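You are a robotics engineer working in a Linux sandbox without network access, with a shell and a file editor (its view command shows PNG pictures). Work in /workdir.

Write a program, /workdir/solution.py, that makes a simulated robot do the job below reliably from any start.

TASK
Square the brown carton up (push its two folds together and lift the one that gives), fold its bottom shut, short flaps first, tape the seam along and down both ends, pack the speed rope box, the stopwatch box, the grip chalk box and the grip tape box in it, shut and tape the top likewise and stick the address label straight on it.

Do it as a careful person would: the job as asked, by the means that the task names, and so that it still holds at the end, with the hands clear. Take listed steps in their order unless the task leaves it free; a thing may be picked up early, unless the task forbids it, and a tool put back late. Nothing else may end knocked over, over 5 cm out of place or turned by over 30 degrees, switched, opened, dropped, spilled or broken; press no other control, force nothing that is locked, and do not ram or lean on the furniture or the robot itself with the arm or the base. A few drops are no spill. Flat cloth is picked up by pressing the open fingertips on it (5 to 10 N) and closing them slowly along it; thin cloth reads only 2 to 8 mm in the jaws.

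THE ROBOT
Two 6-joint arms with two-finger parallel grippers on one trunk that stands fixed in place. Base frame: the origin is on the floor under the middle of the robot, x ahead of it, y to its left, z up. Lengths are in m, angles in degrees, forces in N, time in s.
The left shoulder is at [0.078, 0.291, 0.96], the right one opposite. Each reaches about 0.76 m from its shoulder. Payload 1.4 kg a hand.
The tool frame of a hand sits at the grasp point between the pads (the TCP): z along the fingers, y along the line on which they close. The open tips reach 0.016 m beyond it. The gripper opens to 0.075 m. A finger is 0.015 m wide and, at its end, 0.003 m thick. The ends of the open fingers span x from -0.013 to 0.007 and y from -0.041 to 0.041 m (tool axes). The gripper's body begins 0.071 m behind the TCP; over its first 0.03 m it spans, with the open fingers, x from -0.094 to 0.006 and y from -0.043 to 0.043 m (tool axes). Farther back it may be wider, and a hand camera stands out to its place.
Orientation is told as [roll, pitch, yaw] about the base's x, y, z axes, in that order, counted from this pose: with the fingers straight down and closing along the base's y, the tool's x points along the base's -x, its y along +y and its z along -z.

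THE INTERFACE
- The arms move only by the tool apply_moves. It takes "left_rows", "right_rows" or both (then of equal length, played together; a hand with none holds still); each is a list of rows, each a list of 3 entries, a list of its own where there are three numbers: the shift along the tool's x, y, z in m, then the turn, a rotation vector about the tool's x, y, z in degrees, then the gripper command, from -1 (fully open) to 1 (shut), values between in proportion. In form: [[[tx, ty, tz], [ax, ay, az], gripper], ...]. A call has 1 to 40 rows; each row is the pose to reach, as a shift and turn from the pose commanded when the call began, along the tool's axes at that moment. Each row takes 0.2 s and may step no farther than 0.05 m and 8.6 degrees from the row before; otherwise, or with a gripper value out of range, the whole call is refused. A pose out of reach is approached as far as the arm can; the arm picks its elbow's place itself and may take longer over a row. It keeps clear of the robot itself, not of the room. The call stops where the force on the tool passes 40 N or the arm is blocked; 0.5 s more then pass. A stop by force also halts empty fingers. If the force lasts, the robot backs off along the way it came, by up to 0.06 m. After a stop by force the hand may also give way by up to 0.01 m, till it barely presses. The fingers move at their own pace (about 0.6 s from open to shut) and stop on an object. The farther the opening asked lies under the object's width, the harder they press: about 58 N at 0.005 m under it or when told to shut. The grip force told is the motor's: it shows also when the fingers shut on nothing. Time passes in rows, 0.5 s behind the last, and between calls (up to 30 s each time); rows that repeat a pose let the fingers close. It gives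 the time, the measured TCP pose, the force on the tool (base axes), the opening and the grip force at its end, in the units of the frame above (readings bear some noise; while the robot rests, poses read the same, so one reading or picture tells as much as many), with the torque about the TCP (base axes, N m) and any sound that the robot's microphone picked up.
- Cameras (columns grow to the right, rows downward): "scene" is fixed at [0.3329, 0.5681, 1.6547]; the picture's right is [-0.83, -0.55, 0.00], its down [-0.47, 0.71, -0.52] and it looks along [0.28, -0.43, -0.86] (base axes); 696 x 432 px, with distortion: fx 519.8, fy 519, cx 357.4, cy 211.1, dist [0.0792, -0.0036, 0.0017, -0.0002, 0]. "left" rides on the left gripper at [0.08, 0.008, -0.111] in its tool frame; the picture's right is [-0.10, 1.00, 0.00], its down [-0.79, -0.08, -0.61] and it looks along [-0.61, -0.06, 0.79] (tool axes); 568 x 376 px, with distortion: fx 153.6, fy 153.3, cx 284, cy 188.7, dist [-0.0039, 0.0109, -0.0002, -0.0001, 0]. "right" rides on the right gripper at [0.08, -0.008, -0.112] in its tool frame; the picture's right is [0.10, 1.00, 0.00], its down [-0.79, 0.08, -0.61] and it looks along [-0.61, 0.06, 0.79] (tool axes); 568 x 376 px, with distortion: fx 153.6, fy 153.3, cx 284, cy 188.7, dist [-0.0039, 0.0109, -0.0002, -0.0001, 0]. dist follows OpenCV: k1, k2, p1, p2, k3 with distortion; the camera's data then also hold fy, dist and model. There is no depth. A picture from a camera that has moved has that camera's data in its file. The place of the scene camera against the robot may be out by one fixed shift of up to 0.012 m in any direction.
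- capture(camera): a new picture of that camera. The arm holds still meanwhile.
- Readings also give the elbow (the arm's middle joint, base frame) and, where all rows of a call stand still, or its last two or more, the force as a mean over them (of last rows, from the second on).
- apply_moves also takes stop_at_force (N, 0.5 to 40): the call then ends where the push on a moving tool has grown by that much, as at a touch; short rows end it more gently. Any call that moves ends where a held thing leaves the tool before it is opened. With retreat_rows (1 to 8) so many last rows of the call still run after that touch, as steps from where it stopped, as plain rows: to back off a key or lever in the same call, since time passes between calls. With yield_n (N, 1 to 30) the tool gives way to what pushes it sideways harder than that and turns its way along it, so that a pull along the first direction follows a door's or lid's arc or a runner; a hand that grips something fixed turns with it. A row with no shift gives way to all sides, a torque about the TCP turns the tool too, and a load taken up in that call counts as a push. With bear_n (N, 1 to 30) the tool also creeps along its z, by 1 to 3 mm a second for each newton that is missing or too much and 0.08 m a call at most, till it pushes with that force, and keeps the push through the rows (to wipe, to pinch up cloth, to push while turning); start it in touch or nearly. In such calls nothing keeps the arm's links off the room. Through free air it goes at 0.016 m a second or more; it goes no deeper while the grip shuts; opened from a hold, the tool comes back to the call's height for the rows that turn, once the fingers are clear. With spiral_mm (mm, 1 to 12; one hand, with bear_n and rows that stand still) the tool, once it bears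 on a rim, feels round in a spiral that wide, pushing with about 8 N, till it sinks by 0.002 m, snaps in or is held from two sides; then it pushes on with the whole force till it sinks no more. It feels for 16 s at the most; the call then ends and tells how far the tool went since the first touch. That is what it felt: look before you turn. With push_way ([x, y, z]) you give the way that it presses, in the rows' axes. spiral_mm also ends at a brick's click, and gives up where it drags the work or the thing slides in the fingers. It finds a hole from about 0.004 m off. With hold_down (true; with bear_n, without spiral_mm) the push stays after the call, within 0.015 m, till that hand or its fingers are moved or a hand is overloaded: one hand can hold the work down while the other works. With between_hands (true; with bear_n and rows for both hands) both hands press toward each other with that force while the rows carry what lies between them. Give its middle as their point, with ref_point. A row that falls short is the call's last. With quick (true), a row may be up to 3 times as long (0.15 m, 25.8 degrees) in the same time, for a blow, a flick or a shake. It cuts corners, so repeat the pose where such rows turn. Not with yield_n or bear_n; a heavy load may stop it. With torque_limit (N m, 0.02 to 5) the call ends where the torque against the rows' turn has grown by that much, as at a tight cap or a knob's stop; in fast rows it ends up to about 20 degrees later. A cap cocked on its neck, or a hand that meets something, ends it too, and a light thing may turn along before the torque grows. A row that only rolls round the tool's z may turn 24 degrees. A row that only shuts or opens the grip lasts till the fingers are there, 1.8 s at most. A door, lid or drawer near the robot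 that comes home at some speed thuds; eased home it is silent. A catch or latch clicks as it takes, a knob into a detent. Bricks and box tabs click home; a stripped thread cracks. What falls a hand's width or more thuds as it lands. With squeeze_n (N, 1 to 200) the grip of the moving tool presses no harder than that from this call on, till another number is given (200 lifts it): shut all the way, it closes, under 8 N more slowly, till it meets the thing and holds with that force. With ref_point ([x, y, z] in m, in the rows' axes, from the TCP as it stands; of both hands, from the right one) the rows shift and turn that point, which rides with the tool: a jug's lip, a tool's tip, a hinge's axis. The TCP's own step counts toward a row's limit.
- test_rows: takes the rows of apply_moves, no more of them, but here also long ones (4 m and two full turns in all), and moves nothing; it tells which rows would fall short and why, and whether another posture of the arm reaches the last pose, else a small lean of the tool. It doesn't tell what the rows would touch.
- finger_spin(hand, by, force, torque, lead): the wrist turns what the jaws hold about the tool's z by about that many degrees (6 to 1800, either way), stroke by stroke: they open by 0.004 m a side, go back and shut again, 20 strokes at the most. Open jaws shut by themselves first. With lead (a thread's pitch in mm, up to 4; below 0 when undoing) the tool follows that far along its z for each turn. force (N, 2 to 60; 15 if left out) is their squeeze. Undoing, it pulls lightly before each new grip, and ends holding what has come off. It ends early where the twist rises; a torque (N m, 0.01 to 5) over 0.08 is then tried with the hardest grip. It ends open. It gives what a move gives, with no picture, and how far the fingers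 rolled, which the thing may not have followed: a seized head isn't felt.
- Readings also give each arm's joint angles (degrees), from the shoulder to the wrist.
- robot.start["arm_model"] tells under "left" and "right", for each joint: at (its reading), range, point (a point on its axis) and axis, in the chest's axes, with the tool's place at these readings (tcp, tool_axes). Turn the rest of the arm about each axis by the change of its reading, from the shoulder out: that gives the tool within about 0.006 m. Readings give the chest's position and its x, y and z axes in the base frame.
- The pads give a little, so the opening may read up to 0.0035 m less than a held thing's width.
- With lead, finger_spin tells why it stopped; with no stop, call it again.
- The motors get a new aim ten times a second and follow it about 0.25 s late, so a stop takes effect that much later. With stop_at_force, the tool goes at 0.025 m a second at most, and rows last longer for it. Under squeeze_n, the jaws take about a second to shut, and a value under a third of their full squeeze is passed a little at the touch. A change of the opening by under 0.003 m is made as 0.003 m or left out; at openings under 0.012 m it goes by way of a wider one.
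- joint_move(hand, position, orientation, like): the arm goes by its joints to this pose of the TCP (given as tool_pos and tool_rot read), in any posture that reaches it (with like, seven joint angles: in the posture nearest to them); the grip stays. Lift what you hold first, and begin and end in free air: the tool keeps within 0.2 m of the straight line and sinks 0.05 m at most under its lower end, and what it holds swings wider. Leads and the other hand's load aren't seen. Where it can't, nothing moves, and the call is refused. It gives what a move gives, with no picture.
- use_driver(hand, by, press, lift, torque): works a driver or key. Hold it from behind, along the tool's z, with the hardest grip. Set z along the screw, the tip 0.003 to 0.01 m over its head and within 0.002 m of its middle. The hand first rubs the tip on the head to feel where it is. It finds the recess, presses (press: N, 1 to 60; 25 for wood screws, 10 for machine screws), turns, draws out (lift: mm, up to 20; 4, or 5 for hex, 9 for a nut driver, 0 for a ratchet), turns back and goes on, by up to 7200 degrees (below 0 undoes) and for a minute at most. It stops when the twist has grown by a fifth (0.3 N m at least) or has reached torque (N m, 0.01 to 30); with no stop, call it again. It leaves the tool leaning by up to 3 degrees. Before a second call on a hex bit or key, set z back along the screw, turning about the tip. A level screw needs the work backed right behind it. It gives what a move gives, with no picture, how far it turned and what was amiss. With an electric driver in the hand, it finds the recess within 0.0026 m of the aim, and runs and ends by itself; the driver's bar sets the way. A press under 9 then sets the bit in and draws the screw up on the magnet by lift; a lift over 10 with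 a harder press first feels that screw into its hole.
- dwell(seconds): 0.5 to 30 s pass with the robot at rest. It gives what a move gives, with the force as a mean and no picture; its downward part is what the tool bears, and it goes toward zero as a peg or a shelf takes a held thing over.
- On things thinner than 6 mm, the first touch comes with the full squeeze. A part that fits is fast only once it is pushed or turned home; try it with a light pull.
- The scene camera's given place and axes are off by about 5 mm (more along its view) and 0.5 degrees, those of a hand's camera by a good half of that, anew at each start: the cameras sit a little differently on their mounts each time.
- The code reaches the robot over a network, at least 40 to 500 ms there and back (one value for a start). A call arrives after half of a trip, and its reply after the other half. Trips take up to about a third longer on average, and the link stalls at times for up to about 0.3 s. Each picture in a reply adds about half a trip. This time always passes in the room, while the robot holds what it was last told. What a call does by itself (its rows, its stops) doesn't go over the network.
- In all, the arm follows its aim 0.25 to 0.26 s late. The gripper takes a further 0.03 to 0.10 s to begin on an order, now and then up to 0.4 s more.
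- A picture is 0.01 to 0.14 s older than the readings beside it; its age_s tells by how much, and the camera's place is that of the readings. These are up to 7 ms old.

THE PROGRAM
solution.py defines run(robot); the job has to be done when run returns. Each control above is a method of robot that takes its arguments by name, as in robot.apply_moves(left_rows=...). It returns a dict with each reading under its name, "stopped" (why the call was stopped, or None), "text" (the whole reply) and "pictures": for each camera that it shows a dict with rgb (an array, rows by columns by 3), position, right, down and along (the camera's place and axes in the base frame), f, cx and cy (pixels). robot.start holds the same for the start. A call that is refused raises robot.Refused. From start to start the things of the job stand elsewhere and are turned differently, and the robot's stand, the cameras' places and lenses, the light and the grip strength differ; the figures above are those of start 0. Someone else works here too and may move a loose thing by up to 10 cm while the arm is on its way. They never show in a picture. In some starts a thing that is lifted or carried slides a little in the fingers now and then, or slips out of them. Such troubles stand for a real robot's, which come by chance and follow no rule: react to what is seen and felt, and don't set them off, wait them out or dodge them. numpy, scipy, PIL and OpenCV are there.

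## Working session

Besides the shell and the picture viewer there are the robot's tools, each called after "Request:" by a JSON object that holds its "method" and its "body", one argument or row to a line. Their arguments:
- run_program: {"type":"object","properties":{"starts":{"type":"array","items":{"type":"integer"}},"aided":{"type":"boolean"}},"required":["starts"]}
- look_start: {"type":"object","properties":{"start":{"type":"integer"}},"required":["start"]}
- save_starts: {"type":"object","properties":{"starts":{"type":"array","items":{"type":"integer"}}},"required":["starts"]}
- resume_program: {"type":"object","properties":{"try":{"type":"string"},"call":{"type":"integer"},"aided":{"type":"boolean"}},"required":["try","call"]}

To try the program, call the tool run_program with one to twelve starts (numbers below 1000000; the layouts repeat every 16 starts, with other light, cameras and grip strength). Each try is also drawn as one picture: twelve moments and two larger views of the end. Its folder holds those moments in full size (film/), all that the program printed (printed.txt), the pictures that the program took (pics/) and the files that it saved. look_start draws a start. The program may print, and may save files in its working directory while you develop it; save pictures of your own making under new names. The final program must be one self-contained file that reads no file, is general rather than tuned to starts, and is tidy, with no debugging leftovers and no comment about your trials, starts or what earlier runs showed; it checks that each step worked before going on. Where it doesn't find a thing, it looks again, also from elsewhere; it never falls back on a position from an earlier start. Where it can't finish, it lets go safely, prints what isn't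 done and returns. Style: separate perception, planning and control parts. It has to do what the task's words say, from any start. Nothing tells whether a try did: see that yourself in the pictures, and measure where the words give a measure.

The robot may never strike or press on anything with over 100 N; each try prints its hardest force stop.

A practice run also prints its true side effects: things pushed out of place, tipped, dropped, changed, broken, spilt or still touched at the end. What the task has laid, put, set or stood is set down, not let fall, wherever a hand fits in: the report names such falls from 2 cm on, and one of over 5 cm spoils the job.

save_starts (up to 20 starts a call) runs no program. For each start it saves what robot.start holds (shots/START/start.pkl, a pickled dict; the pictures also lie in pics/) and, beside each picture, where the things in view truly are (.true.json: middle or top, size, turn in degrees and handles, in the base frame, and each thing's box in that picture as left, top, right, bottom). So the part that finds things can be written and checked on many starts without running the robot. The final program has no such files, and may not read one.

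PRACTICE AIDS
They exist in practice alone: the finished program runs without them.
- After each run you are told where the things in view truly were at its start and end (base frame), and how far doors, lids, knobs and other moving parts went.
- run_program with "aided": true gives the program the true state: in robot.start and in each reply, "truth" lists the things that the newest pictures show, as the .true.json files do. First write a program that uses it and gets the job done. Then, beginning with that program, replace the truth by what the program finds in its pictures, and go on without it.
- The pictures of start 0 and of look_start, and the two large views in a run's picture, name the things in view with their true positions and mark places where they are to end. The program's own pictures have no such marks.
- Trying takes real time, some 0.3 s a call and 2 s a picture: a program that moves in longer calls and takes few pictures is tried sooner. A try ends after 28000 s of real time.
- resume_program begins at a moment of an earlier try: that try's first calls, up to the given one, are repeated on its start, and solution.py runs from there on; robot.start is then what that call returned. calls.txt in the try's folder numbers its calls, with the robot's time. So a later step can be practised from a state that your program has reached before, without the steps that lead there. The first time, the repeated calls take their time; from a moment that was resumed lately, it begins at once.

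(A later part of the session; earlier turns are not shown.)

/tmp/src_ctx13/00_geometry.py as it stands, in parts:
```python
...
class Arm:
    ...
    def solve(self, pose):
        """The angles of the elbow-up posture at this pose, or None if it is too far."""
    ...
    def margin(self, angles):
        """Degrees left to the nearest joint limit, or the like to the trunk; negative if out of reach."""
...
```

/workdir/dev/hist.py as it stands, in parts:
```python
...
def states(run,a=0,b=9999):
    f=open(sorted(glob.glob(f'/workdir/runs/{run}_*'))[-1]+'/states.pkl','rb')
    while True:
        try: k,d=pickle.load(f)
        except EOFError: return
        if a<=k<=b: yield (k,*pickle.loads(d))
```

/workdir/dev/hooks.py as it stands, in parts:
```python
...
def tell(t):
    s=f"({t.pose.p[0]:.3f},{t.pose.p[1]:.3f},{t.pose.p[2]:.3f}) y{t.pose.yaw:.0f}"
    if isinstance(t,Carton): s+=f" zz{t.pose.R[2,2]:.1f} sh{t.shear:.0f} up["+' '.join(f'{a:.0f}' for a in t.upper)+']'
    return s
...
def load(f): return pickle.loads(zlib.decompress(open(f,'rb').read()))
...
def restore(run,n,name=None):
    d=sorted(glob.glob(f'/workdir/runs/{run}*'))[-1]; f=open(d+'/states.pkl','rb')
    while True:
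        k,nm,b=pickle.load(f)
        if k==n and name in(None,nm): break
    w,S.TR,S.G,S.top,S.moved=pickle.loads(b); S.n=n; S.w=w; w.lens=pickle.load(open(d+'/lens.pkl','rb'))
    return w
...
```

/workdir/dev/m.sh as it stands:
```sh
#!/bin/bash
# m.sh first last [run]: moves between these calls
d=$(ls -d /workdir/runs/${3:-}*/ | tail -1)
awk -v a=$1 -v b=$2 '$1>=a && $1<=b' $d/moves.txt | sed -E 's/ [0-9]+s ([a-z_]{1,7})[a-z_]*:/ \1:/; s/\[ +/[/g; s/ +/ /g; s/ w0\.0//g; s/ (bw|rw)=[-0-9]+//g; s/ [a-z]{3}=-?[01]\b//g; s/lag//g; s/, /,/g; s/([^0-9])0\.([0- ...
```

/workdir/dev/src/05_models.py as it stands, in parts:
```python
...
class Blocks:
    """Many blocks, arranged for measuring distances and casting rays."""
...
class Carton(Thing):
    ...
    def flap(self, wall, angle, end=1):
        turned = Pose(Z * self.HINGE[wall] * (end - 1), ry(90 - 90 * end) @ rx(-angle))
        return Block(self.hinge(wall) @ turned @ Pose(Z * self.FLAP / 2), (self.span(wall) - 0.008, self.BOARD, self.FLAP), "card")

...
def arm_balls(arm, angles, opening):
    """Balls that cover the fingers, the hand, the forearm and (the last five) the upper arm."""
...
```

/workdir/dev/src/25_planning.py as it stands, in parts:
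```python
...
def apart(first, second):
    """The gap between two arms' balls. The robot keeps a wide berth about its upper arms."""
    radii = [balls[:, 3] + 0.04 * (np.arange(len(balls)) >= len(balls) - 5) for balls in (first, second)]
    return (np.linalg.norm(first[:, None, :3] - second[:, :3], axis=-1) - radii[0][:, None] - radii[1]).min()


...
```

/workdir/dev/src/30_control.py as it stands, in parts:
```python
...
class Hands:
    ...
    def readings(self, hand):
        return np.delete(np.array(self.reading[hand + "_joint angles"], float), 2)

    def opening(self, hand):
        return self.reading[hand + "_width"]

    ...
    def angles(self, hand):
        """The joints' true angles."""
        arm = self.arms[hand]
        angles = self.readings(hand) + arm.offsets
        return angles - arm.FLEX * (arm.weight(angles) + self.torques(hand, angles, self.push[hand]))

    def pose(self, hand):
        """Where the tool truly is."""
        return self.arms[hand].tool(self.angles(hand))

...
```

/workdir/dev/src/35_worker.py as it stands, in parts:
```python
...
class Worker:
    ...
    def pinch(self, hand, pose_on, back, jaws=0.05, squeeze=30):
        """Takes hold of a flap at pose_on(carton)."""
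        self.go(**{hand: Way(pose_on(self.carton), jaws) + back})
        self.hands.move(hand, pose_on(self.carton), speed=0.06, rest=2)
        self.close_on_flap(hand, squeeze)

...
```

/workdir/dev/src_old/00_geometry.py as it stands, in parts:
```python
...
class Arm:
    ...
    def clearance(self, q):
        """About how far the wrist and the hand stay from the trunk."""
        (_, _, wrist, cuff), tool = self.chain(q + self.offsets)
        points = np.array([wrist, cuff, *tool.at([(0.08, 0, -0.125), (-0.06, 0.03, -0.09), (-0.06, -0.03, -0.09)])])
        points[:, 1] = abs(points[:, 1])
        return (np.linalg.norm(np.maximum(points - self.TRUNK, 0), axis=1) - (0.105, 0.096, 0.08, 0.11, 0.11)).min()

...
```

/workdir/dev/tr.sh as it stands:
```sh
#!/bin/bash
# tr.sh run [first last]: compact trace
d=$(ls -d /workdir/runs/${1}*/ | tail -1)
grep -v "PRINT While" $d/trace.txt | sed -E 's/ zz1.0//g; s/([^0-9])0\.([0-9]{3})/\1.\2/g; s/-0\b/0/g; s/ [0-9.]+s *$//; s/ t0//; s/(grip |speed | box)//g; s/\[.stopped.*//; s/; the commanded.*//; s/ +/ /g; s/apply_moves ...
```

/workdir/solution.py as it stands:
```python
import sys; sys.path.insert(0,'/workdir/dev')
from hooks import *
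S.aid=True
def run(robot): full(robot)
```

```bash
cd /workdir/dev; ./tr.sh 103_start15 600 800; ./m.sh 610 640 103_start15
```

```text
 600 1469s take_over_flap
 ~609 carton 2v NOT FOUND 0.5s true (.506,-.089,.772) y-35 sh91 up[83 29 85 -66]
609 1493s tape_seam
 609 1493s lay_gun_ready
 610 1497s hold_flaps_shut
 610 1497s bring_flaps_together
 610 1497s turn_long_flap 3
 618 1528s take_over_flap
 !! 623 apply_moves stopped in row 9 (left hand): the held thing left the tool
 625 FAILED in bring_flaps_together: stopped in row 9 (left hand): the held thing left the tool
 625 FAILED in hold_flaps_shut: stopped in row 9 (left hand): the held thing left the tool
 625 1542s recover
 ~633 carton 2v (.495,-.037,.772) y-12 sh90 up[85 27 16 6] sup0.43 ERR 0,2,0 y0.2 sh0 up[2 0 -69 -1]
 633 1555s lay_gun_ready
 634 1560s hold_flaps_shut
 634 1560s bring_flaps_together
 634 1560s turn_long_flap 3
 641 1587s take_over_flap
 ~653 carton 2v (.495,-.043,.772) y-14 sh91 up[90 90 90 90] sup0.32 ERR 2,-2,0 y-1.6 sh1 up[0 0 0 0]
 653 1614s take_gun
 ~656 tape gun 1v (.464,-.423,.750) y60 sup0.52 ERR 1,-1,0 y0.2 TILT 1
 661 1635s run_gun_along
 true gun vs fit [-6. 0. -6.] [0. 3. 0.]
 ~665 cargo tape gun moved [-2. -1. 0.] [ 0. 0. 0.] sup0.43 ERR(tool) [ 1. -1. 2.] tilt 90 mine 90
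 !! 667 ['heard: rip']
 !! 668 ['heard: rip']
 !! 669 ['heard: rip, rip']
 !! 672 ['heard: rip, rip, rip']
 !! 673 ['heard: rip']
 !! 674 ['heard: rip']
 !! 677 ['heard: snap']
 680 1702s put_gun (.463,-.422,.750) y60
 ~689 tape gun 1v (.469,-.419,.750) y59 sup0.42 ERR 4,-1,0 y0.5 TILT 1
 ~692 carton 2v (.492,-.041,.772) y-13 sh90 up[90 90 90 90] sup0.38 ERR -1,0,0 y0.4 sh0 up[0 0 0 -1]
 ~692 judge_tape True
 692 1730s lay_gun_ready
 693 1736s hold_flaps_shut
 693 1736s press_flaps_together
 ~699 carton 2v NOT FOUND 0.5s true (.494,-.041,.772) y-13 sh90 up[90 90 90 90]
 699 1750s take_gun
 ~702 tape gun 1v (.467,-.420,.750) y59 sup0.57 ERR 1,-2,0 y0.2 TILT 1
 709 1773s run_gun_along
 true gun vs fit [-4. 0. -6.] [ 0. -2. 0.]
 ~713 cargo tape gun moved [-3. -1. 5.] [0. 1. -1.] sup0.44 ERR(tool) [ 1. -1. 3.] tilt 90 mine 89
 !! 715 ['heard: rip']
 !! 716 ['heard: rip']
 !! 717 ['heard: rip, rip, rip']
 !! 720 ['heard: rip, rip, rip, rip']
 !! 721 ['heard: rip']
 !! 722 ['heard: rip']
 !! 725 ['heard: snap']
 728 1840s put_gun (.465,-.418,.750) y59
 ~737 tape gun 1v (.467,-.415,.750) y56 sup0.43 ERR 4,-1,0 y0.8 TILT 1
 ~740 carton 2v (.493,-.041,.772) y-13 sh90 up[90 90 90 90] sup0.37 ERR -1,0,0 y0.1 sh0 up[0 0 0 0]
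 ~740 judge_tape True
740 1870s return_gun
 740 1870s shift_gun (.496,-.520,.749) y22 put the tape gun back
 740 1870s take_gun
 ~742 tape gun 1v (.466,-.414,.750) y57 sup0.38 ERR 3,0,0 y0.4 TILT 1
 745 1884s put_gun (.496,-.520,.749) y22
 ~753 tape gun 1v NOT FOUND 0.3s true (.496,-.520,.749) y21
753 1899s stick_label
 753 1899s take_label
 ~755 label feeder 1v (.745,-.304,.756) y-10 sup0.30 ERR -3,-4,0 y0.1
 759 1918s lay_label
 ~764 carton 2v (.493,-.040,.772) y-13 sh90 up[90 90 90 90] sup0.47 ERR -1,1,0 y0.2 sh0 up[0 0 0 0]
 ~764 cargo address label moved [0. 0. 0.] [0. 0. 0.] sup0.00 ERR(tool) [ 0. -1. -5.] tilt 39 mine 35
 764 FAILED in lay_label: the address label has slipped out of the fingers
 764 1930s recover
 ~771 carton 2v (.492,-.041,.772) y-13 sh89 up[54 69 -10 82] sup0.30 ERR -2,0,0 y0.3 sh-1 up[-36 -21 -100 -8]
 ~773 address label 2v NOT FOUND 0.2s true (.456,-.074,.912) y-13
 773 1941s press_label
 ~785 address label 2v NOT FOUND 0.2s true (.548,-.166,.909) y-74
 785 FAILED in stick_label: the label is not straight
 PRINT STOPPED the label is not straight
610 act:604 r [3 2 0] F[0 1 0] | [.461,-.143,.772] y146 t90 btf=29 ftf=-66 ltf=83 rtf=85
611 turn_lo:388 l [2 5 4] F[0 0 -1] w49.9 | [.461,-.143,.772] y146 t90 btf=29 ftf=-66 ltf=83 lw=89 rtf=85
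612 turn_lo:388 l [0 3 -2] F[0 0 -1] w49.9 | [.461,-.143,.772] y146 t90 btf=29 ftf=-66 ltf=83 rtf=85
613 turn_lo:388 l [0 2 0] F[0 1 0] w2.9 | [.461,-.142,.772] y145 t90 btf=29 ftf=-66 ltf=83 rtf=85
614 turn_lo:390 l [-1 2 -1] F[0 0 -1] w2.9 | [.462,-.143,.772] y146 t90 btf=28 ltf=83 rtf=85
615 turn_lo:396 l [-2 2 -1] F[-2 1 -2] w2.9 | [.462,-.144,.772] y146 t90 btf=28 ftf=20 ltf=83 rtf=85
616 turn_lo:396 l [-3 0 -1] F[-2 1 -3] w2.9 | [.462,-.143,.772] y146 t90 btf=28 ftf=40 ltf=86 rtf=86
617 turn_lo:396 l [-16 -3 -24] F[-4 2 -2] w3.4 | [.481,-.142,.794] y148 t98 btf=28 ftf=47 ltf=87 rtf=87
618 bring_f:540 r [0 0 0] F[0 0 0] | [.481,-.142,.795] y148 t98 btf=28 ftf=47 ltf=87 rtf=87
619 take_ov:416 r [4 4 -3] F[2 3 -5] | [.484,-.142,.796] y149 t98 btf=28 ftf=47 ltf=87 lw=90 rtf=87
620 take_ov:417 l [-17 0 -27] F[-3 1 0] w12.5 | [.486,-.136,.788] y148 t96 btf=32 ftf=37 ltf=86 lw=90 rtf=86
621 take_ov:417 l [-23 -4 -21] F[-6 3 1] w12.7 | [.443,-.091,.78] y145 t91 btf=33 ftf=36 ltf=86 lw=90 rtf=85
622 take_ov:418 r [23 1 -7] F[4 2 -14] | [.44,-.085,.772] y145 t90 btf=34 ftf=35 ltf=85 lw=90 rtf=85
623 bring_f:543 l [20 27 -6] F[15 -8 -31] w11.4 | [.478,-.104,.772] y169 t90 btf=28 ftf=10 ltf=84 lw=90 rtf=84
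626 tape_se:613 l [0 0 0] F[0 0 0] w74.6 | [.478,-.104,.772] y169 t90 btf=28 ftf=10 ltf=84 lw=90 rtf=84
627 tape_se:613 l [0 0 0] F[0 0 0] w74.6 | [.478,-.104,.772] y169 t90 btf=28 ftf=10 ltf=84 lw=90 rtf=84
628 tape_se:613 l [3 0 7] F[-1 1 1] w74.6 | [.478,-.104,.772] y169 t90 btf=27 ftf=9 ltf=84 lw=90 rtf=84
629 tape_se:613 r [0 0 0] F[0 0 0] | [.478,-.104,.772] y169 t90 btf=27 ftf=9 ltf=84 lw=90 rtf=84
630 tape_se:613 r [3 1 4] F[0 0 1] | [.478,-.104,.772] y169 t90 btf=27 ftf=7 ltf=84 lw=90 rtf=84
631 tape_se:613 l [2 -2 3] F[0 0 0] w74.6 | [.478,-.104,.772] y169 t90 btf=27 ftf=7 ltf=84 lw=90 rtf=84
634 act:604 r [3 0 3] F[0 0 1] | [.478,-.104,.772] y169 t90 btf=27 ftf=7 ltf=84 lw=90 rtf=84
635 turn_lo:388 l [1 -1 7] F[-1 1 1] w49.7 | [.478,-.104,.772] y169 t90 btf=27 ftf=7 ltf=84 rtf=84
636 turn_lo:388 l [1 1 1] F[0 0 0] w49.7 | [.478,-.104,.772] y169 t90 btf=27 ftf=7 ltf=84 rtf=84
637 turn_lo:388 l [-2 4 -3] F[-1 1 0] w2.9 | [.478,-.107,.772] y169 t90 btf=27 ftf=8 ltf=84 rtf=84
638 turn_lo:396 l [-3 2 -3] F[0 -1 -4] w2.9 | [.478,-.107,.772] y169 t90 btf=27 ftf=22 ltf=84 rtf=84
639 turn_lo:396 l [-1 0 -2] F[0 -1 -4] w2.9 | [.475,-.106,.772] y168 t90 btf=27 ftf=41 ltf=86 rtf=86
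640 turn_lo:396 l [-2 -1 0] F[-1 0 -4] w2.9 | [.475,-.106,.772] y168 t90 btf=27 ftf=60 ltf=88 rtf=88
```

```bash
cd /workdir/dev; export OMP_NUM_THREADS=1 OPENBLAS_NUM_THREADS=1; cat > g7.py <<'EOF'
from hooks import *
w=restore('103_start15',610,'bring_flaps_together'); c=w.carton; arm=w.hands.arms['left']; print(tell(c))
for off in (0.06,0.07,0.083):
  for lean in (55,68,76,84):
    s=f'{off} {lean}: margins'
    for cc in (c,c.put(0.487,-0.065,-33),c.put(0.5,-0.04,-20)):
      s+=' |'+' '.join(f"{arm.margin(arm.solve(pinch(cc,3,-cc.pose.R[:,0],a,off,lean))):.0f}" for a in (-66,-40,0,60))
    s+='  clear'
    for a in (40,50,60):
      p=pinch(c,3,-c.pose.R[:,0],a,off,lean); q=arm.solve(p)
      s+=f" {clearance(arm_balls(arm,q,0.003),Blocks([c.flap(1,28)]))*1e3:.0f}" if q is not None else ' -'
    print(s)
EOF
python g7.py; sed -n '/def margin/,/def eased/p' src/00_geometry.py
```

```text
(0.506,-0.089,0.772) y-35 zz1.0 sh91 up[83 29 85 -66]
0.06 55: margins |11 26 34 41 |7 20 27 34 |10 25 29 29  clear -2 -5 -16
0.06 68: margins |2 21 32 23 |-0 19 26 17 |10 26 28 15  clear 8 -5 -10
0.06 76: margins |-1 14 29 14 |-4 11 25 8 |4 17 28 8  clear 18 1 -0
0.06 84: margins |-3 8 21 6 |-7 4 16 0 |0 9 19 1  clear 23 11 11
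0.07 55: margins |9 23 31 39 |5 18 25 32 |9 22 27 28  clear 4 -5 -16
0.07 68: margins |1 20 30 21 |-2 17 23 16 |8 23 25 14  clear 18 -1 -4
0.07 76: margins |-3 12 28 12 |-6 10 24 6 |2 15 26 6  clear 22 8 7
0.07 84: margins |-5 6 19 4 |-9 3 15 -2 |-2 7 17 -1  clear 28 19 18
0.083 55: margins |6 20 28 35 |3 14 22 28 |9 18 23 26  clear 16 -4 -10
0.083 68: margins |-1 18 27 19 |-3 15 20 13 |6 20 22 11  clear 24 10 8
0.083 76: margins |-5 11 26 10 |-8 8 21 4 |-1 13 23 4  clear 30 20 19
0.083 84: margins |-7 4 17 1 |-11 1 13 -5 |-5 5 15 -3  clear 38 30 30
    def margin(self, angles):
        """Degrees left to the nearest joint limit, or the like to the trunk; negative if out of reach."""
        if angles is None:
            return -99.0
        joints, tool = self.chain(angles)
        points = np.vstack([joints[2:], tool.at([(0.08, 0, -0.125), (-0.06, 0.03, -0.09), (-0.06, -0.03, -0.09)])])
        points[:, 1] = abs(points[:, 1])
        trunk = np.linalg.norm(np.maximum(points - (0.103, 0.267, 0.83), 0), axis=1) - (0.11, 0.101, 0.085, 0.115, 0.115)
        readings = angles - self.offsets
        return min((readings - self.LOW).min(), (self.HIGH - readings).min(), 300 * trunk.min())

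    def reaches(self, pose):
        return self.margin(self.solve(pose))

    def eased(self, pose, margin=3.0):
```

```bash
cd /workdir/dev; grep -hE " (take_label|lay_label)" ../runs/10[123]*/moves.txt | grep -oE "^[0-9]+ [0-9]+s [a-z_]+:[0-9]+ r lag[^|]*" | awk '{print $NF}' | tr '\n' ' '; echo; ./m.sh 754 766 103_start15; ./tr.sh 103_start11 950 1100; ./m.sh 962 1000 103_start11 | cut -c1-110
```

```text
w30.0 w30.0 w30.0 w30.0 w30.0 w30.0 w0.4 w0.4 w0.4 w0.4 w0.4 w0.4 w0.4 w12.2 w12.2 w12.2 w12.2 w12.2 w30.0 w29.2 w28.8 w28.8 w28.8 w29.2 w0.0 w0.0 w0.0 w29.8 w29.4 w28.8 w28.8 w28.8 w29.0 w0.0 w0.0 w0.0 w29.7 w29.7 w29.7 w0.9 w0.6 w0.6 w0.6 w0.6 w0.6 w0.6 w0.6 w0.6 w0.6 w0.3 w30.3 w30.9 w29.7 w29.7 w29.7 w0.6 w0.6 w0.6 w0.6 w0.6 w0.6 w12.6 w12.3 w12.6 w12.6 w29.9 w29.9 w29.9 w1.3 w0.5 w0.5 w29.6 w29.6 w29.6 w29.6 w0.4 w0.4 w0.4 w0.4 w0.4 w0.4 w12.5 w12.5 w12.5 w12.5 
754 take_la:791 r [-1 -8 1] F[3 -1 -2] w29.9 | label[.706,-.279,.795] y-99.0 t0 [.475,-.106,.772] y168 t90 btf=90 ftf=90 ltf=90 lw=90 rtf=90
756 take_la:794 r [1 0 2] F[0 0 0] w29.9 | label[.706,-.279,.795] y-99.0 t0 [.475,-.106,.772] y168 t90 btf=90 ftf=90 ltf=90 lw=90 rtf=90
757 take_la:794 r [4 1 7] F[1 0 0] w29.9 | label[.706,-.279,.795] y-99.0 t0 [.475,-.106,.772] y168 t90 btf=90 ftf=90 ltf=90 lw=90 rtf=90
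758 take_la:795 r [-1 1 -1] F[-1 0 0] w1.3 | label[.71,-.28,.798] y-99.0 t0 [.475,-.106,.772] y168 t90 btf=90 ftf=90 ltf=90 lw=90 rtf=90
759 take_la:798 r [-1 0 1] F[-1 0 0] w.5 | label[.616,-.266,.797] y-99.0 t31 [.475,-.106,.772] y168 t90 btf=90 ftf=90 ltf=90 lw=90 rtf=90
760 lay_lab:805 l [1 -1 1] F[0 0 0] | label[.616,-.266,.797] y-99.0 t31 [.475,-.106,.772] y168 t90 btf=90 ftf=90 ltf=90 lw=90 rtf=90
761 lay_lab:805 r [1 -3 3] F[1 -1 0] w.5 | label[.48,-.065,.848] y-102.0 t40 [.475,-.106,.772] y168 t90 btf=90 ftf=90 ltf=90 lw=90 rtf=90
762 lay_lab:808 l [-1 1 5] F[0 0 1] | [.475,-.106,.772] y168 t90 btf=90 ftf=90 ltf=90 lw=90 rtf=90
765 stick_l:841 l [-2 1 5] F[0 0 1] | [.475,-.106,.772] y168 t90 btf=90 ftf=90 ltf=90 lw=90 rtf=90
766 stick_l:841 l [1 0 3] F[0 0 1] | [.475,-.106,.772] y168 t90 btf=90 ftf=90 ltf=90 lw=90 rtf=90
 ~955 tape gun 1v NOT FOUND 0.3s true (.518,-.437,.749) y4
955 2450s stick_label
 955 2450s take_label
 ~957 label feeder 1v (.775,-.268,.756) y18 sup0.20 ERR -2,0,0 y0.3
 961 2470s lay_label
 ~966 carton 2v (.520,-.064,.772) y-30 sh90 up[90 90 90 90] sup0.45 ERR -3,0,0 y0.3 sh0 up[0 0 0 0]
 ~966 cargo address label moved [0. 0. 0.] [0. 0. 0.] sup0.00 ERR(tool) [ 0. 0. -2.] tilt 39 mine 35
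 !! 970 ['right hand out of reach, approached as far as the arm can: row 1 (row 1: the arm would meet the other arm; short by .005 m and 0.0 degrees)'
 972 FAILED in lay_label: a pose was out of reach
 972 2495s recover
 ~979 carton 2v (.523,-.063,.772) y-30 sh90 up[90 91 -14 90] sup0.37 ERR 0,1,0 y0.1 sh0 up[0 1 -104 0]
 979 2507s lay_label
 ~984 carton 2v (.520,-.064,.772) y-30 sh90 up[90 90 90 90] sup0.46 ERR -3,-1,0 y0.4 sh0 up[0 0 0 0]
 ~984 cargo address label moved [0. 0. 0.] [0. 0. 0.] sup0.00 ERR(tool) [ 0. 1. -2.] tilt 39 mine 35
 !! 988 ['right hand out of reach, approached as far as the arm can: row 1 (row 1: the arm would meet the other arm; short by .005 m and 2.0 degrees)'
 990 FAILED in lay_label: a pose was out of reach
 990 2529s recover
 !! 994 ['right hand out of reach, approached as far as the arm can: row 6 (row 6: the arm would meet the other arm; short by .006 m and 0.0 degrees)'
 !! REFUSED 995 joint_move it found no way there; nothing moved
 ~999 carton 2v (.523,-.063,.772) y-30 sh90 up[90 91 90 90] sup0.38 ERR 0,1,0 y0.0 sh0 up[0 1 0 0]
 999 2542s lay_label
 ~1004 carton 2v (.520,-.065,.772) y-30 sh90 up[90 90 90 90] sup0.44 ERR -3,-1,0 y0.3 sh0 up[0 0 0 0]
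 ~1004 cargo address label moved [0. 0. 0.] [0. 0. 0.] sup0.00 ERR(tool) [ 0. -1. -2.] tilt 41 mine 35
 1004 FAILED in lay_label: the address label has slipped out of the fingers
 1004 2553s recover
 ~1013 carton 2v (.522,-.068,.772) y-30 sh91 up[90 92 90 89] sup0.30 ERR -1,-4,0 y0.2 sh1 up[0 2 0 -1]
 ~1016 address label 2v NOT FOUND 0.3s true (.441,-.198,.808) y-75
 1016 2576s take_label
 ~1018 label feeder 1v NOT FOUND 0.2s true (.691,-.305,.760) y19
 1018 FAILED in take_label: the label feeder has been moved
 1018 2583s recover
 ~1029 carton 2v (.521,-.063,.772) y-29 sh90 up[91 89 39 56] sup0.30 ERR -2,1,0 y0.4 sh0 up[1 -2 -51 -35]
 1029 2607s take_label
 ~1031 label feeder 1v NOT FOUND 0.2s true (.591,-.393,.772) y-61
 1031 FAILED in take_label: the label feeder has been moved
 1031 2615s recover
 ~1040 carton 2v (.522,-.064,.772) y-30 sh89 up[90 90 25 13] sup0.32 ERR -1,-1,0 y0.3 sh-1 up[0 0 -65 -78]
 1040 FAILED in stick_label: could not lay the label on
 PRINT STOPPED could not lay the label on
962 lay_lab:805 l [11 1 8] F[0 0 4] w.3 | label[.652,-.297,.796] y-70.0 t31 [.484,-.121,.772] y151 t90 btf=90 
963 lay_lab:805 r [1 -2 6] F[0 -1 0] w.6 | label[.498,-.082,.848] y-117.0 t39 [.484,-.121,.772] y151 t90 btf=9
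964 lay_lab:808 l [-1 0 4] F[0 0 1] w.3 | [.484,-.121,.772] y151 t90 btf=90 ftf=90 ltf=90 rtf=90
967 lay_lab:811 l [0 0 14] F[0 1 1] w.3 | label[.498,-.083,.848] y-117.0 t39 [.484,-.121,.772] y151 t90 btf=90
968 lay_lab:812 r [1 -3 2] F[0 -1 0] w.6 | label[.5,-.083,.847] y-117.0 t36 [.484,-.121,.772] y151 t90 btf=90 
969 lay_lab:812 r [1 1 3] F[0 0 1] w.6 | label[.5,-.087,.846] y-118.0 t35 [.484,-.121,.772] y151 t90 btf=90 ft
970 lay_lab:812 r [0 3 1] F[-1 0 0] w.6 | label[.5,-.088,.847] y-118.0 t36 [.484,-.121,.772] y151 t90 btf=90 f
973 stick_l:841 l [-1 -1 -1] F[0 0 0] w.3 | [.484,-.121,.772] y151 t90 btf=90 ftf=90 ltf=90 lw=90 rtf=90
974 stick_l:841 l [2 -1 3] F[0 0 0] w.3 | [.484,-.121,.772] y151 t90 btf=90 ftf=90 ltf=90 rtf=90
975 stick_l:841 r [0 0 0] F[0 0 0] w.6 | [.484,-.121,.772] y151 t90 btf=90 ftf=90 ltf=90 rtf=90
976 stick_l:841 r [2 2 7] F[0 0 1] w.6 | [.484,-.121,.772] y151 t90 btf=90 ftf=90 ltf=90 lw=90 rtf=90
977 stick_l:841 l [-2 0 3] F[-1 1 1] w.3 | [.484,-.121,.772] y151 t90 btf=90 ftf=90 ltf=90 rtf=90
980 lay_lab:805 l [7 3 11] F[0 0 5] w.3 | label[.476,-.078,.907] y-119.0 t40 [.484,-.121,.772] y151 t90 btf=90
981 lay_lab:805 r [-1 1 6] F[-1 0 1] w.6 | label[.5,-.086,.848] y-118.0 t39 [.484,-.121,.772] y151 t90 btf=90 
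982 lay_lab:808 l [2 6 3] F[0 2 2] w.3 | [.484,-.121,.772] y151 t90 btf=90 ftf=90 ltf=90 rtf=90
985 lay_lab:811 l [4 0 10] F[-1 3 3] w.3 | label[.501,-.088,.848] y-118.0 t38 [.484,-.121,.772] y151 t90 btf=9
986 lay_lab:812 r [-1 2 2] F[-1 1 1] w.6 | label[.502,-.088,.847] y-118.0 t36 [.484,-.121,.772] y151 t90 btf=9
987 lay_lab:812 r [1 2 1] F[0 0 0] w.6 | label[.5,-.089,.846] y-118.0 t36 [.484,-.121,.772] y151 t90 btf=90 ft
988 lay_lab:812 r [1 2 0] F[0 0 0] w.6 | label[.5,-.089,.846] y-118.0 t36 [.484,-.121,.772] y151 t90 btf=90 ft
991 stick_l:841 l [0 0 0] F[0 0 0] w.3 | [.484,-.121,.772] y151 t90 btf=90 ftf=90 ltf=90 lw=90 rtf=90
992 stick_l:841 l [2 -2 25] F[0 1 2] w.3 | [.484,-.121,.772] y151 t90 btf=90 ftf=90 ltf=90 rtf=90
993 stick_l:841 r [0 1 0] F[0 0 0] w.6 | [.484,-.121,.772] y151 t90 btf=90 ftf=90 ltf=90 rtf=90
994 stick_l:841 r [-2 4 14] F[-4 1 2] w.3 | [.484,-.121,.772] y151 t90 btf=90 ftf=90 ltf=90 lw=90 rtf=90
997 stick_l:841 l [8 -7 7] F[2 -2 -3] w.3 | [.484,-.121,.772] y151 t90 btf=90 ftf=90 ltf=90 rtf=90
1000 lay_lab:805 l [7 -1 4] F[1 1 0] w.3 | label[.478,-.081,.897] y-118.0 t41 [.484,-.121,.772] y151 t90 btf=9
```

```bash
cd /workdir/dev; export OMP_NUM_THREADS=1 OPENBLAS_NUM_THREADS=1; grep -E "out of reach, approached" ../runs/*/trace.txt | sed -E 's/.*runs\/([0-9a-z_]+).*!! ([0-9]+).*\[.(left|right) hand.*would ([a-z '"'"']+);.*short by ([0-9.]+) m.*/\1 \2 \3 \4 \5/' | cut -c1-150; cat > g8.py <<'EOF'
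from hooks import *
names=['f']*14+['body']*12+['cam']*2+['neck','wr','camb']+['cuff','cw']+['fore']*6+['up']*5
for run,n in (('103_start11',550),('103_start11',610),('103_start11',972),('103_start11',990)):
    d=sorted(glob.glob(f'/workdir/runs/{run}*'))[-1]; f=open(d+'/states.pkl','rb')
    while True:
        k,nm,b=pickle.load(f)
        if k>=n-1 and nm=='recover': break
    w=pickle.loads(b)[0]; H=w.hands
    for kind in ('true','nominal'):
        B={h:arm_balls(H.arms[h] if kind=='true' else Arm(h),H.angles(h) if kind=='true' else H.readings(h),H.opening(h)) for h in HANDS}
        a,b=B['left'],B['right']; D=np.linalg.norm(a[:,None,:3]-b[:,:3],axis=-1)-a[:,3,None]-b[:,3]
        i,j=np.unravel_index(D.argmin(),D.shape)
        print(run,k,kind,f'apart {apart(a,b)*1e3:.0f} raw {D.min()*1e3:.0f}',names[i],i,names[j],j,[np.round(H.pose(h).p,3) for h in HANDS])
print({h:np.round(H.arms[h].offsets,1) for h in HANDS})
EOF
python g8.py
```

```text
101_start0 582 left meet the other arm 0.003
101_start0 619 left meet the other arm 0.01
101_start0 656 left meet the other arm 0.007
101_start1 607 left meet the other arm 0.015
../runs/102_start2/trace.txt:   !! 496 apply_moves None ["right hand out of reach, approached as far as the arm can: row 1 (row 1: the arm can't take 
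../runs/102_start4/trace.txt:   !! 101 apply_moves None ["right hand out of reach, approached as far as the arm can: row 1 (row 1: the arm can't take 
102_start9 664 left meet the robot's body 0.013
102_start9 677 left meet the robot's body 0.009
102_start9 690 left meet the robot's body 0.011
103_start11 548 left meet the other arm 0.006
103_start11 553 left meet the other arm 0.013
103_start11 608 right meet the other arm 0.017
103_start11 970 right meet the other arm 0.005
103_start11 988 right meet the other arm 0.005
103_start11 994 right meet the other arm 0.006
103_start9 72 left meet the robot's body 0.005
103_start9 98 left meet the robot's body 0.004
103_start9 125 left meet the robot's body 0.004
103_start11 550 true apart 54 raw 54 wr 29 f 0 [array([0.524, 0.059, 0.798]), array([0.52 , 0.063, 1.035])]
103_start11 550 nominal apart 60 raw 60 wr 29 f 0 [array([0.524, 0.059, 0.798]), array([0.52 , 0.063, 1.035])]
103_start11 610 true apart 19 raw 19 f 9 fore 35 [array([0.379, 0.018, 0.958]), array([0.611, 0.022, 0.774])]
103_start11 610 nominal apart 17 raw 17 f 11 fore 35 [array([0.379, 0.018, 0.958]), array([0.611, 0.022, 0.774])]
103_start11 972 true apart 3 raw 3 body 22 body 18 [array([ 0.526, -0.077,  0.878]), array([ 0.466, -0.077,  0.873])]
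103_start11 972 nominal apart 9 raw 9 body 22 f 13 [array([ 0.526, -0.077,  0.878]), array([ 0.466, -0.077,  0.873])]
103_start11 990 true apart -2 raw -2 body 22 body 18 [array([ 0.522, -0.076,  0.881]), array([ 0.465, -0.077,  0.873])]
103_start11 990 nominal apart 6 raw 6 body 22 body 18 [array([ 0.522, -0.076,  0.881]), array([ 0.465, -0.077,  0.873])]
{'left': array([ 1.1,  0.2, -0.4, -2.6, -1.1, -0.7]), 'right': array([-0.8,  0.5,  0.1,  0. ,  0.5,  2. ])}
```

```bash
cd /workdir; grep -hE "out of reach, approached" runs/*/trace.txt | sed -E 's/.*as far as the arm can: //' | cut -c1-220 | sort | uniq | head -30; grep -E "^ *(548|608|970|994)\b" runs/103_start11/calls.txt | cut -c1-200; cd dev; ./tr.sh 103_start11 505 640; 
```

```text
row 1 (row 1: the arm can't take that pose from this posture; short by 0.0 m and 4.0 degrees)"]
row 1 (row 1: the arm would meet the other arm; short by 0.005 m and 0.0 degrees)']
row 1 (row 1: the arm would meet the other arm; short by 0.005 m and 2.0 degrees)']
row 1 (row 1: the arm would meet the robot's body; short by 0.004 m and 0.0 degrees)"]
row 1 (row 1: the arm would meet the robot's body; short by 0.005 m and 0.0 degrees)"]
row 2 (row 2: the arm would meet the other arm; short by 0.006 m and 0.0 degrees)']
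row 3 (row 3: the arm would meet the other arm; short by 0.013 m and 0.0 degrees)']
row 3 (row 3: the arm would meet the robot's body; short by 0.009 m and 0.0 degrees)"]
row 3 (row 3: the arm would meet the robot's body; short by 0.011 m and 0.0 degrees)"]
row 3 (row 3: the arm would meet the robot's body; short by 0.013 m and 0.0 degrees)"]
row 6 (row 6: the arm would meet the other arm; short by 0.006 m and 0.0 degrees)']
row 6 (row 6: the arm would meet the other arm; short by 0.017 m and 0.0 degrees)']
row 7 (row 7: the arm would meet the other arm; short by 0.003 m and 1.0 degrees)']
row 9 (row 9: the arm would meet the other arm; short by 0.007 m and 0.0 degrees)']
row 9 (row 9: the arm would meet the other arm; short by 0.01 m and 0.0 degrees)']
row 9 (row 9: the arm would meet the other arm; short by 0.015 m and 0.0 degrees)', 'heard: rip']
548 1394.3 s apply_moves
608 1527.9 s apply_moves
970 2493.5 s apply_moves
994 2537.0 s apply_moves
 ~512 carton 2v NOT FOUND 0.6s true (.420,-.177,.772) y1 sh90 up[-1 -66 -1 -66]
 ~512 judge_inside 
 rope (-.009,.007,-.025) y-1 ERR -1,-44,0 y0.8 (-.008,.051,-.025) y0
 512 1311s take_box chalk
 512 1311s hand_over chalk
 512 1311s shift_box chalk 8
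 512 1311s ferry chalk (.385,.058,.740) y0
 ~514 chalk 1v (.705,.214,.738) y110 sup0.35 ERR -6,17,0 y1.2
 !! 521 apply_moves stopped in row 6 (left hand): the held thing left the tool
 523 FAILED in ferry: stopped in row 6 (left hand): the held thing left the tool
 523 1335s recover
 ~531 carton 2v (.412,-.173,.772) y1 sh91 up[-10 -66 2 -64] sup0.38 ERR -8,5,0 y0.2 sh0 up[-9 0 3 2]
 ~536 chalk 2v (.707,.201,.738) y110 sup0.35 ERR -6,2,0 y0.1
 536 1364s ferry chalk (.385,.058,.740) y0
 ~538 chalk 1v (.714,.201,.738) y110 sup0.42 ERR 1,2,0 y0.4
 !! 548 ['left hand out of reach, approached as far as the arm can: row 2 (row 2: the arm would meet the other arm; short by .006 m and 0.0 degrees)']
 550 FAILED in ferry: a pose was out of reach
 550 1396s recover
 !! 553 ['left hand out of reach, approached as far as the arm can: row 3 (row 3: the arm would meet the other arm; short by .013 m and 0.0 degrees)']
 ~562 carton 2v (.420,-.178,.772) y1 sh90 up[1 -67 -1 -68] sup0.37 ERR 0,0,0 y0.6 sh0 up[2 -1 -1 -1]
 562 1417s ferry chalk (.385,.058,.740) y0
 ~564 chalk 1v (.532,.054,.740) y111 sup0.40 ERR -1,1,0 y0.9
 ~575 chalk 1v (.388,.057,.740) y-179 sup0.46 ERR -1,0,0 y0.4
 ~578 chalk 1v (.388,.058,.740) y1 sup0.39 ERR -1,0,0 y0.2
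 582 1467s put_in chalk
 ~586 carton 2v (.415,-.175,.772) y0 sh91 up[-1 -66 -1 -66] sup0.34 ERR -5,2,0 y0.4 sh0 up[0 0 0 0]
 ~586 cargo chalk moved [-3. 0. -1.] [ 0. 5. 0.] sup0.56 ERR(tool) [3. 3. 0.] tilt 4 mine 5
 ~599 carton 2v (.418,-.174,.772) y0 sh93 up[-1 -66 -1 -66] sup0.34 ERR -2,3,0 y0.4 sh2 up[0 0 0 0]
 ~599 judge_inside 
 rope (-.008,.051,-.025) y0 ERR 0,0,0 y0.0 (-.008,.051,-.025) y0
 chalk (.037,-.023,-.025) y-90 ERR 3,2,0 y0.2 (.034,-.025,-.025) y-90
 599 1505s take_box tape
 599 1505s hand_over tape
 599 1505s shift_box tape 8
 599 1505s ferry tape (.385,.058,.739) y0
 ~601 tape 1v NOT FOUND 0.2s true (.711,-.074,.737) y167
 !! 608 ['right hand out of reach, approached as far as the arm can: row 6 (row 6: the arm would meet the other arm; short by .017 m and 0.0 degrees)'
 610 FAILED in ferry: a pose was out of reach
 610 1530s recover
 ~617 carton 2v (.416,-.173,.772) y1 sh90 up[1 -66 -2 80] sup0.50 ERR -4,4,0 y0.1 sh-1 up[2 0 -1 nan]
 621 1554s recover
 ~627 carton 2v (.417,-.176,.772) y1 sh90 up[72 -67 -5 71] sup0.43 ERR -3,0,0 y0.2 sh-1 up[73 -1 -4 nan]
 635 1582s ferry tape (.385,.058,.739) y0
 ~637 tape 1v (.705,-.074,.737) y174 sup0.32 ERR -4,-1,0 y0.7
```

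```bash
cd /workdir/dev; ./tr.sh 103_start12 715 800 | head -24; echo; ./tr.sh 103_start4 225 330 | head -40
```

```text
 ~228 carton 2v (.501,-.063,.846) y-31 sh87 up[72 34 72 0] sup0.31 ERR -2,-1,0 y0.6 sh0 up[-16 -1 -10 2]
 228 478s crease_long_flap 3
 228 478s turn_long_flap 3 68
 ~240 carton 2v NOT FOUND 0.5s true (.500,-.063,.846) y-33 sh89 up[86 28 87 33]
 240 507s press_long_flaps
 ~253 carton 2v NOT FOUND 0.5s true (.501,-.063,.846) y-26 sh90 up[87 47 87 47]
253 537s tape_seam
 253 537s lay_gun_ready
 253 537s shift_gun (.475,-.428,.749) y58 lay the tape gun ready
 253 537s take_gun
 ~255 tape gun 1v (.565,-.494,.749) y6 sup0.41 ERR 3,-2,0 y0.6
 260 552s put_gun (.475,-.428,.749) y58
 ~268 tape gun 1v (.478,-.423,.749) y58 sup0.31 ERR 1,1,-1 y0.5 TILT 1
 269 572s hold_flaps_shut
 269 572s press_flaps_together
 ~275 carton 2v (.500,-.065,.846) y-26 sh90 up[90 90 90 90] sup0.37 ERR 1,-1,0 y0.9 sh0 up[nan 0 0 0]
 275 584s take_gun
 ~277 tape gun 1v (.477,-.426,.750) y57 sup0.60 ERR 0,-2,0 y0.2 TILT 1
 284 603s run_gun_along
 true gun vs fit [0. 0. -7.] [0. 3. 0.]
 ~288 cargo tape gun moved [-3. 0. 7.] [0. -3. 0.] sup0.60 ERR(tool) [1. 0. 3.] tilt 94 mine 94
 288 FAILED in run_gun_along: the right hand cannot reach [.623, -.122, 1.131]
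 288 615s recover
 ~296 carton 2v NOT FOUND 0.4s true (.508,-.070,.846) y-25 sh90 up[87 53 87 53]
 296 628s put_gun (.477,-.424,.750) y57
 ~305 tape gun 1v (.477,-.426,.750) y56 sup0.43 ERR 1,-3,0 y0.2 TILT 1
 305 653s lay_gun_ready
 306 658s hold_flaps_shut
 306 658s press_flaps_together
 ~312 carton 2v (.509,-.071,.846) y-26 sh89 up[90 90 90 90] sup0.37 ERR 2,-1,0 y0.8 sh-1 up[nan 0 0 0]
 312 670s take_gun
 ~314 tape gun 1v (.477,-.427,.750) y56 sup0.59 ERR 1,-3,0 y0.2 TILT 1
 318 685s run_gun_along
 318 FAILED in run_gun_along: the right hand cannot reach [.633, -.123, 1.132]
 318 685s recover
 ~326 carton 2v NOT FOUND 0.4s true (.519,-.078,.846) y-25 sh90 up[87 53 87 53]
 326 698s put_gun (.476,-.423,.750) y56
```

```bash
cd /workdir/dev; ./tr.sh 103_start12 0 | tail -42 | head -22; ./m.sh 0 9999 103_start12 | grep -E " tow" | tail -5 | cut -c1-120; echo; ./m.sh 78 92 103_start4 | cut -c1-140; ./tr.sh 103_start4 50 92 | tail -12; echo; ./m.sh 74 84 103_start12 | cut -c1-140; echo; ./m.sh 818 823 103_start11 | cut -c1-140
```

```text
 rope (.023,.049,-.025) y1 ERR 2,0,0 y0.2 (.022,.050,-.025) y0
 chalk (.073,-.017,-.025) y-89 ERR -2,0,0 y0.2 (.074,-.018,-.025) y-90
 tape (-.036,-.029,-.026) y-89 ERR 25,-2,0 y-6.8 (-.061,-.027,-.026) y-83
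 565 1374s take_box stopwatch
 565 1374s hand_over stopwatch
 565 1374s shift_box stopwatch 8
 565 1374s ferry stopwatch (.380,.131,.736) y0
 ~567 stopwatch 1v (.329,.063,.734) y12 sup0.58 ERR 0,0,0 y0.3
 ~578 stopwatch 1v (.383,.131,.736) y0 sup0.61 ERR 2,1,2 y0.2
 ~581 stopwatch 1v (.382,.131,.734) y-1 sup0.58 ERR 1,1,0 y-1.0
 586 1422s put_in stopwatch
 ~590 carton 2v (.370,-.102,.772) y93 sh91 up[33 -65 -1 -65] sup0.32 ERR -6,2,0 y0.4 sh0 up[0 0 0 0]
 ~590 cargo stopwatch moved [0. 0. 0.] [0. 0. 0.] sup0.58 ERR(tool) [ 5. -2. 13.] tilt 2 mine 0
 ~603 carton 2v NOT FOUND 0.4s true (.380,-.104,.772) y95 sh90 up[33 -65 -1 -65]
 ~603 judge_inside 
 rope (.022,.050,-.025) y0 ERR -1,0,0 y0.2 (.022,.050,-.025) y0
 chalk (.074,-.018,-.025) y-90 ERR 0,0,0 y0.2 (.074,-.018,-.025) y-90
 tape (-.061,-.027,-.026) y-83 ERR 0,1,0 y0.8 (-.061,-.028,-.026) y-82
 stopwatch (.008,-.033,-.029) y-90 ERR 2,0,1 y0.2 TILT 4 (.006,-.033,-.030) y-90
603 1457s fold_top
 603 1457s tow (.517,-.125,.772) y-33 sh90 up[33 -65 -1 -65]
 603 FAILED in tow: the right hand cannot reach [.389, -.205, .931]
339 tow:77 r [2 0 0] F[0 0 0] w2.9 | [.424,-.325,.773] y-178 t90 btf=-67 ftf=-66
340 tow:79 r [2 0 1] F[0 0 1] w29.8 | [.424,-.325,.772] y-178 t90 btf=-67 ftf=-66
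341 tow:79 r [1 0 1] F[0 0 1] w29.8 | [.424,-.325,.772] y-178 t90 btf=-67 ftf=-66
342 tow:80 l [0 3 1] F[-1 2 3] | [.424,-.325,.772] y-178 t90 btf=-67 ftf=-66
344 tow:80 r [1 -2 2] F[0 -1 0] w29.8 | [.424,-.325,.772] y-178 t90 btf=-67 ftf=-66 lw=90

79 drag_fl:63 r [3 -1 1] F[0 0 1] | [.446,-.058,.724] y-91 t0 lw=2
81 take_by:204 l [0 -6 4] F[0 -2 -1] | [.446,-.058,.724] y-91 t0 lw=2
82 take_by:204 r [3 1 1] F[0 1 0] w8.2 | [.446,-.058,.724] y-91 t0 lw=2
85 take_by:207 l [-4 -2 1] F[-1 -1 -1] r [1 2 1] F[0 1 0] w8.2 | [.446,-.058,.724] y-91 t0 lw=2
86 take_by:208 l [0 1 0] F[0 0 0] r [0 0 1] F[0 0 1] w8.2 | [.446,-.058,.724] y-91 t0 lw=2
87 take_by:209 l [2 1 1] F[0 0 -8] r [-1 0 2] F[0 0 -2] w7.8 | [.446,-.058,.724] y-91 t0 lw=2
88 take_by:211 r [-3 7 1] F[0 2 -2] w8.2 | [.446,-.058,.724] y-91 t0 lw=2
89 lead_fo:217 l [2 0 2] F[0 -2 -8] r [-2 6 2] F[0 3 -5] w7.8 | [.446,-.058,.724] y-91 t0 lw=2
90 lead_fo:217 l [2 -1 1] F[0 -8 -8] r [2 -1 2] F[0 8 -3] w7.8 | [.446,-.046,.724] y-92 t0 lw=2
 60 125s drag_flat (.446,-.129,.729) y-92 zz0.0 sh3 up[0 0 0 0]
 ~64 carton 2v (.455,-.131,.728) y-91 zz0.0 sh3 up[0 0 0 0] sup0.55 ERR -1,1,0 y0.2 sh0 up[nan 0 0 0]
 ~70 carton 2v (.454,-.131,.729) y-91 zz0.0 sh4 up[0 0 0 0] sup0.61 ERR -1,1,0 y0.0 sh0 up[nan 0 0 0]
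 70 141s drag_flat (.446,-.129,.729) y-92 zz0.0 sh3 up[0 0 0 0]
 ~74 carton 2v (.454,-.130,.728) y-91 zz0.0 sh3 up[0 0 0 0] sup0.58 ERR -2,1,-1 y0.2 sh-1 up[nan 0 0 0]
 ~80 carton 2v (.454,-.131,.729) y-91 zz0.0 sh4 up[0 0 0 0] sup0.64 ERR -1,0,0 y0.0 sh0 up[nan 0 0 0]
 80 157s break_open
 80 157s take_by_the_folds
 ~84 carton 2v (.455,-.133,.729) y-91 zz0.0 sh3 up[0 0 0 0] sup0.49 ERR -1,-2,0 y0.2 t1 sh0 up[0 0 0 0]
 !! 90 apply_moves stopped in row 4 (right hand): the force on the tool passed its limit at 40 N (the readings are from after the stop)
 92 FAILED in break_open: stopped in row 4 (right hand): the force on the tool passed its limit at 40 N (the readings are from after the stop)
 92 176s recover

74 lead_fo:217 l [2 0 3] F[-3 -7 -8] r [3 -8 2] F[2 5 -2] w7.6 | [.466,-.096,.724] y-111 t0 lw=2
75 lead_fo:217 l [1 2 3] F[-2 -8 -9] r [3 -5 2] F[3 7 -3] w7.6 | [.466,-.096,.724] y-111 t0 lw=2
76 lead_fo:217 l [2 1 3] F[-2 -7 -9] r [2 -4 3] F[3 7 1] w7.3 | [.466,-.095,.729] y-111 t3 lw=2
77 lead_fo:217 l [5 1 4] F[-4 -11 -8] r [3 -5 3] F[5 12 1] w7.0 | [.466,-.095,.724] y-111 t0 lw=10
78 lead_fo:217 l [2 0 4] F[-3 -7 -10] r [2 -5 1] F[2 5 0] w7.6 | [.465,-.095,.724] y-111 t0 lw=38
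79 lead_fo:217 l [2 0 4] F[-2 -3 -9] r [-2 -4 1] F[0 1 -1] w7.9 | [.467,-.097,.724] y-110 t0 lw=78
80 leave_t:223 r [2 0 2] F[0 0 0] w7.9 | [.466,-.096,.724] y-110 t0 lw=26
81 leave_t:224 r [2 -1 1] F[0 0 1] w45.0 | [.466,-.096,.724] y-110 t0 lw=26
82 break_o:251 l [10 -1 26] F[0 0 -1] | [.467,-.096,.724] y-110 t0 lw=26
83 break_o:252 l [2 -3 -4] F[-2 2 2] | [.467,-.096,.724] y-110 t0 lw=26

818 take_by:86 l [0 0 0] F[1 -1 -1] | [.476,-.087,.772] y173 t90 btf=28 ftf=7 ltf=84 rtf=84
819 take_by:86 r [0 0 1] F[-2 -1 2] | [.476,-.087,.772] y173 t90 btf=28 ftf=7 ltf=84 rtf=84
820 take_by:87 l [-3 1 -2] F[-1 1 1] r [0 1 -1] F[1 1 -1] | [.476,-.087,.772] y173 t90 btf=28 ftf=7 ltf=84 rtf=84
821 take_by:88 l [1 2 -1] F[-2 -8 1] r [1 -2 -3] F[2 9 -1] | [.477,-.087,.772] y173 t90 btf=28 ftf=7 ltf=84 rtf=84
822 slide_b:107 l [-5 -6 1] F[-6 -8 1] r [-5 3 -3] F[6 9 -2] | [.483,-.121,.772] y151 t90 btf=28 ftf=7 ltf=84 rtf=84
```

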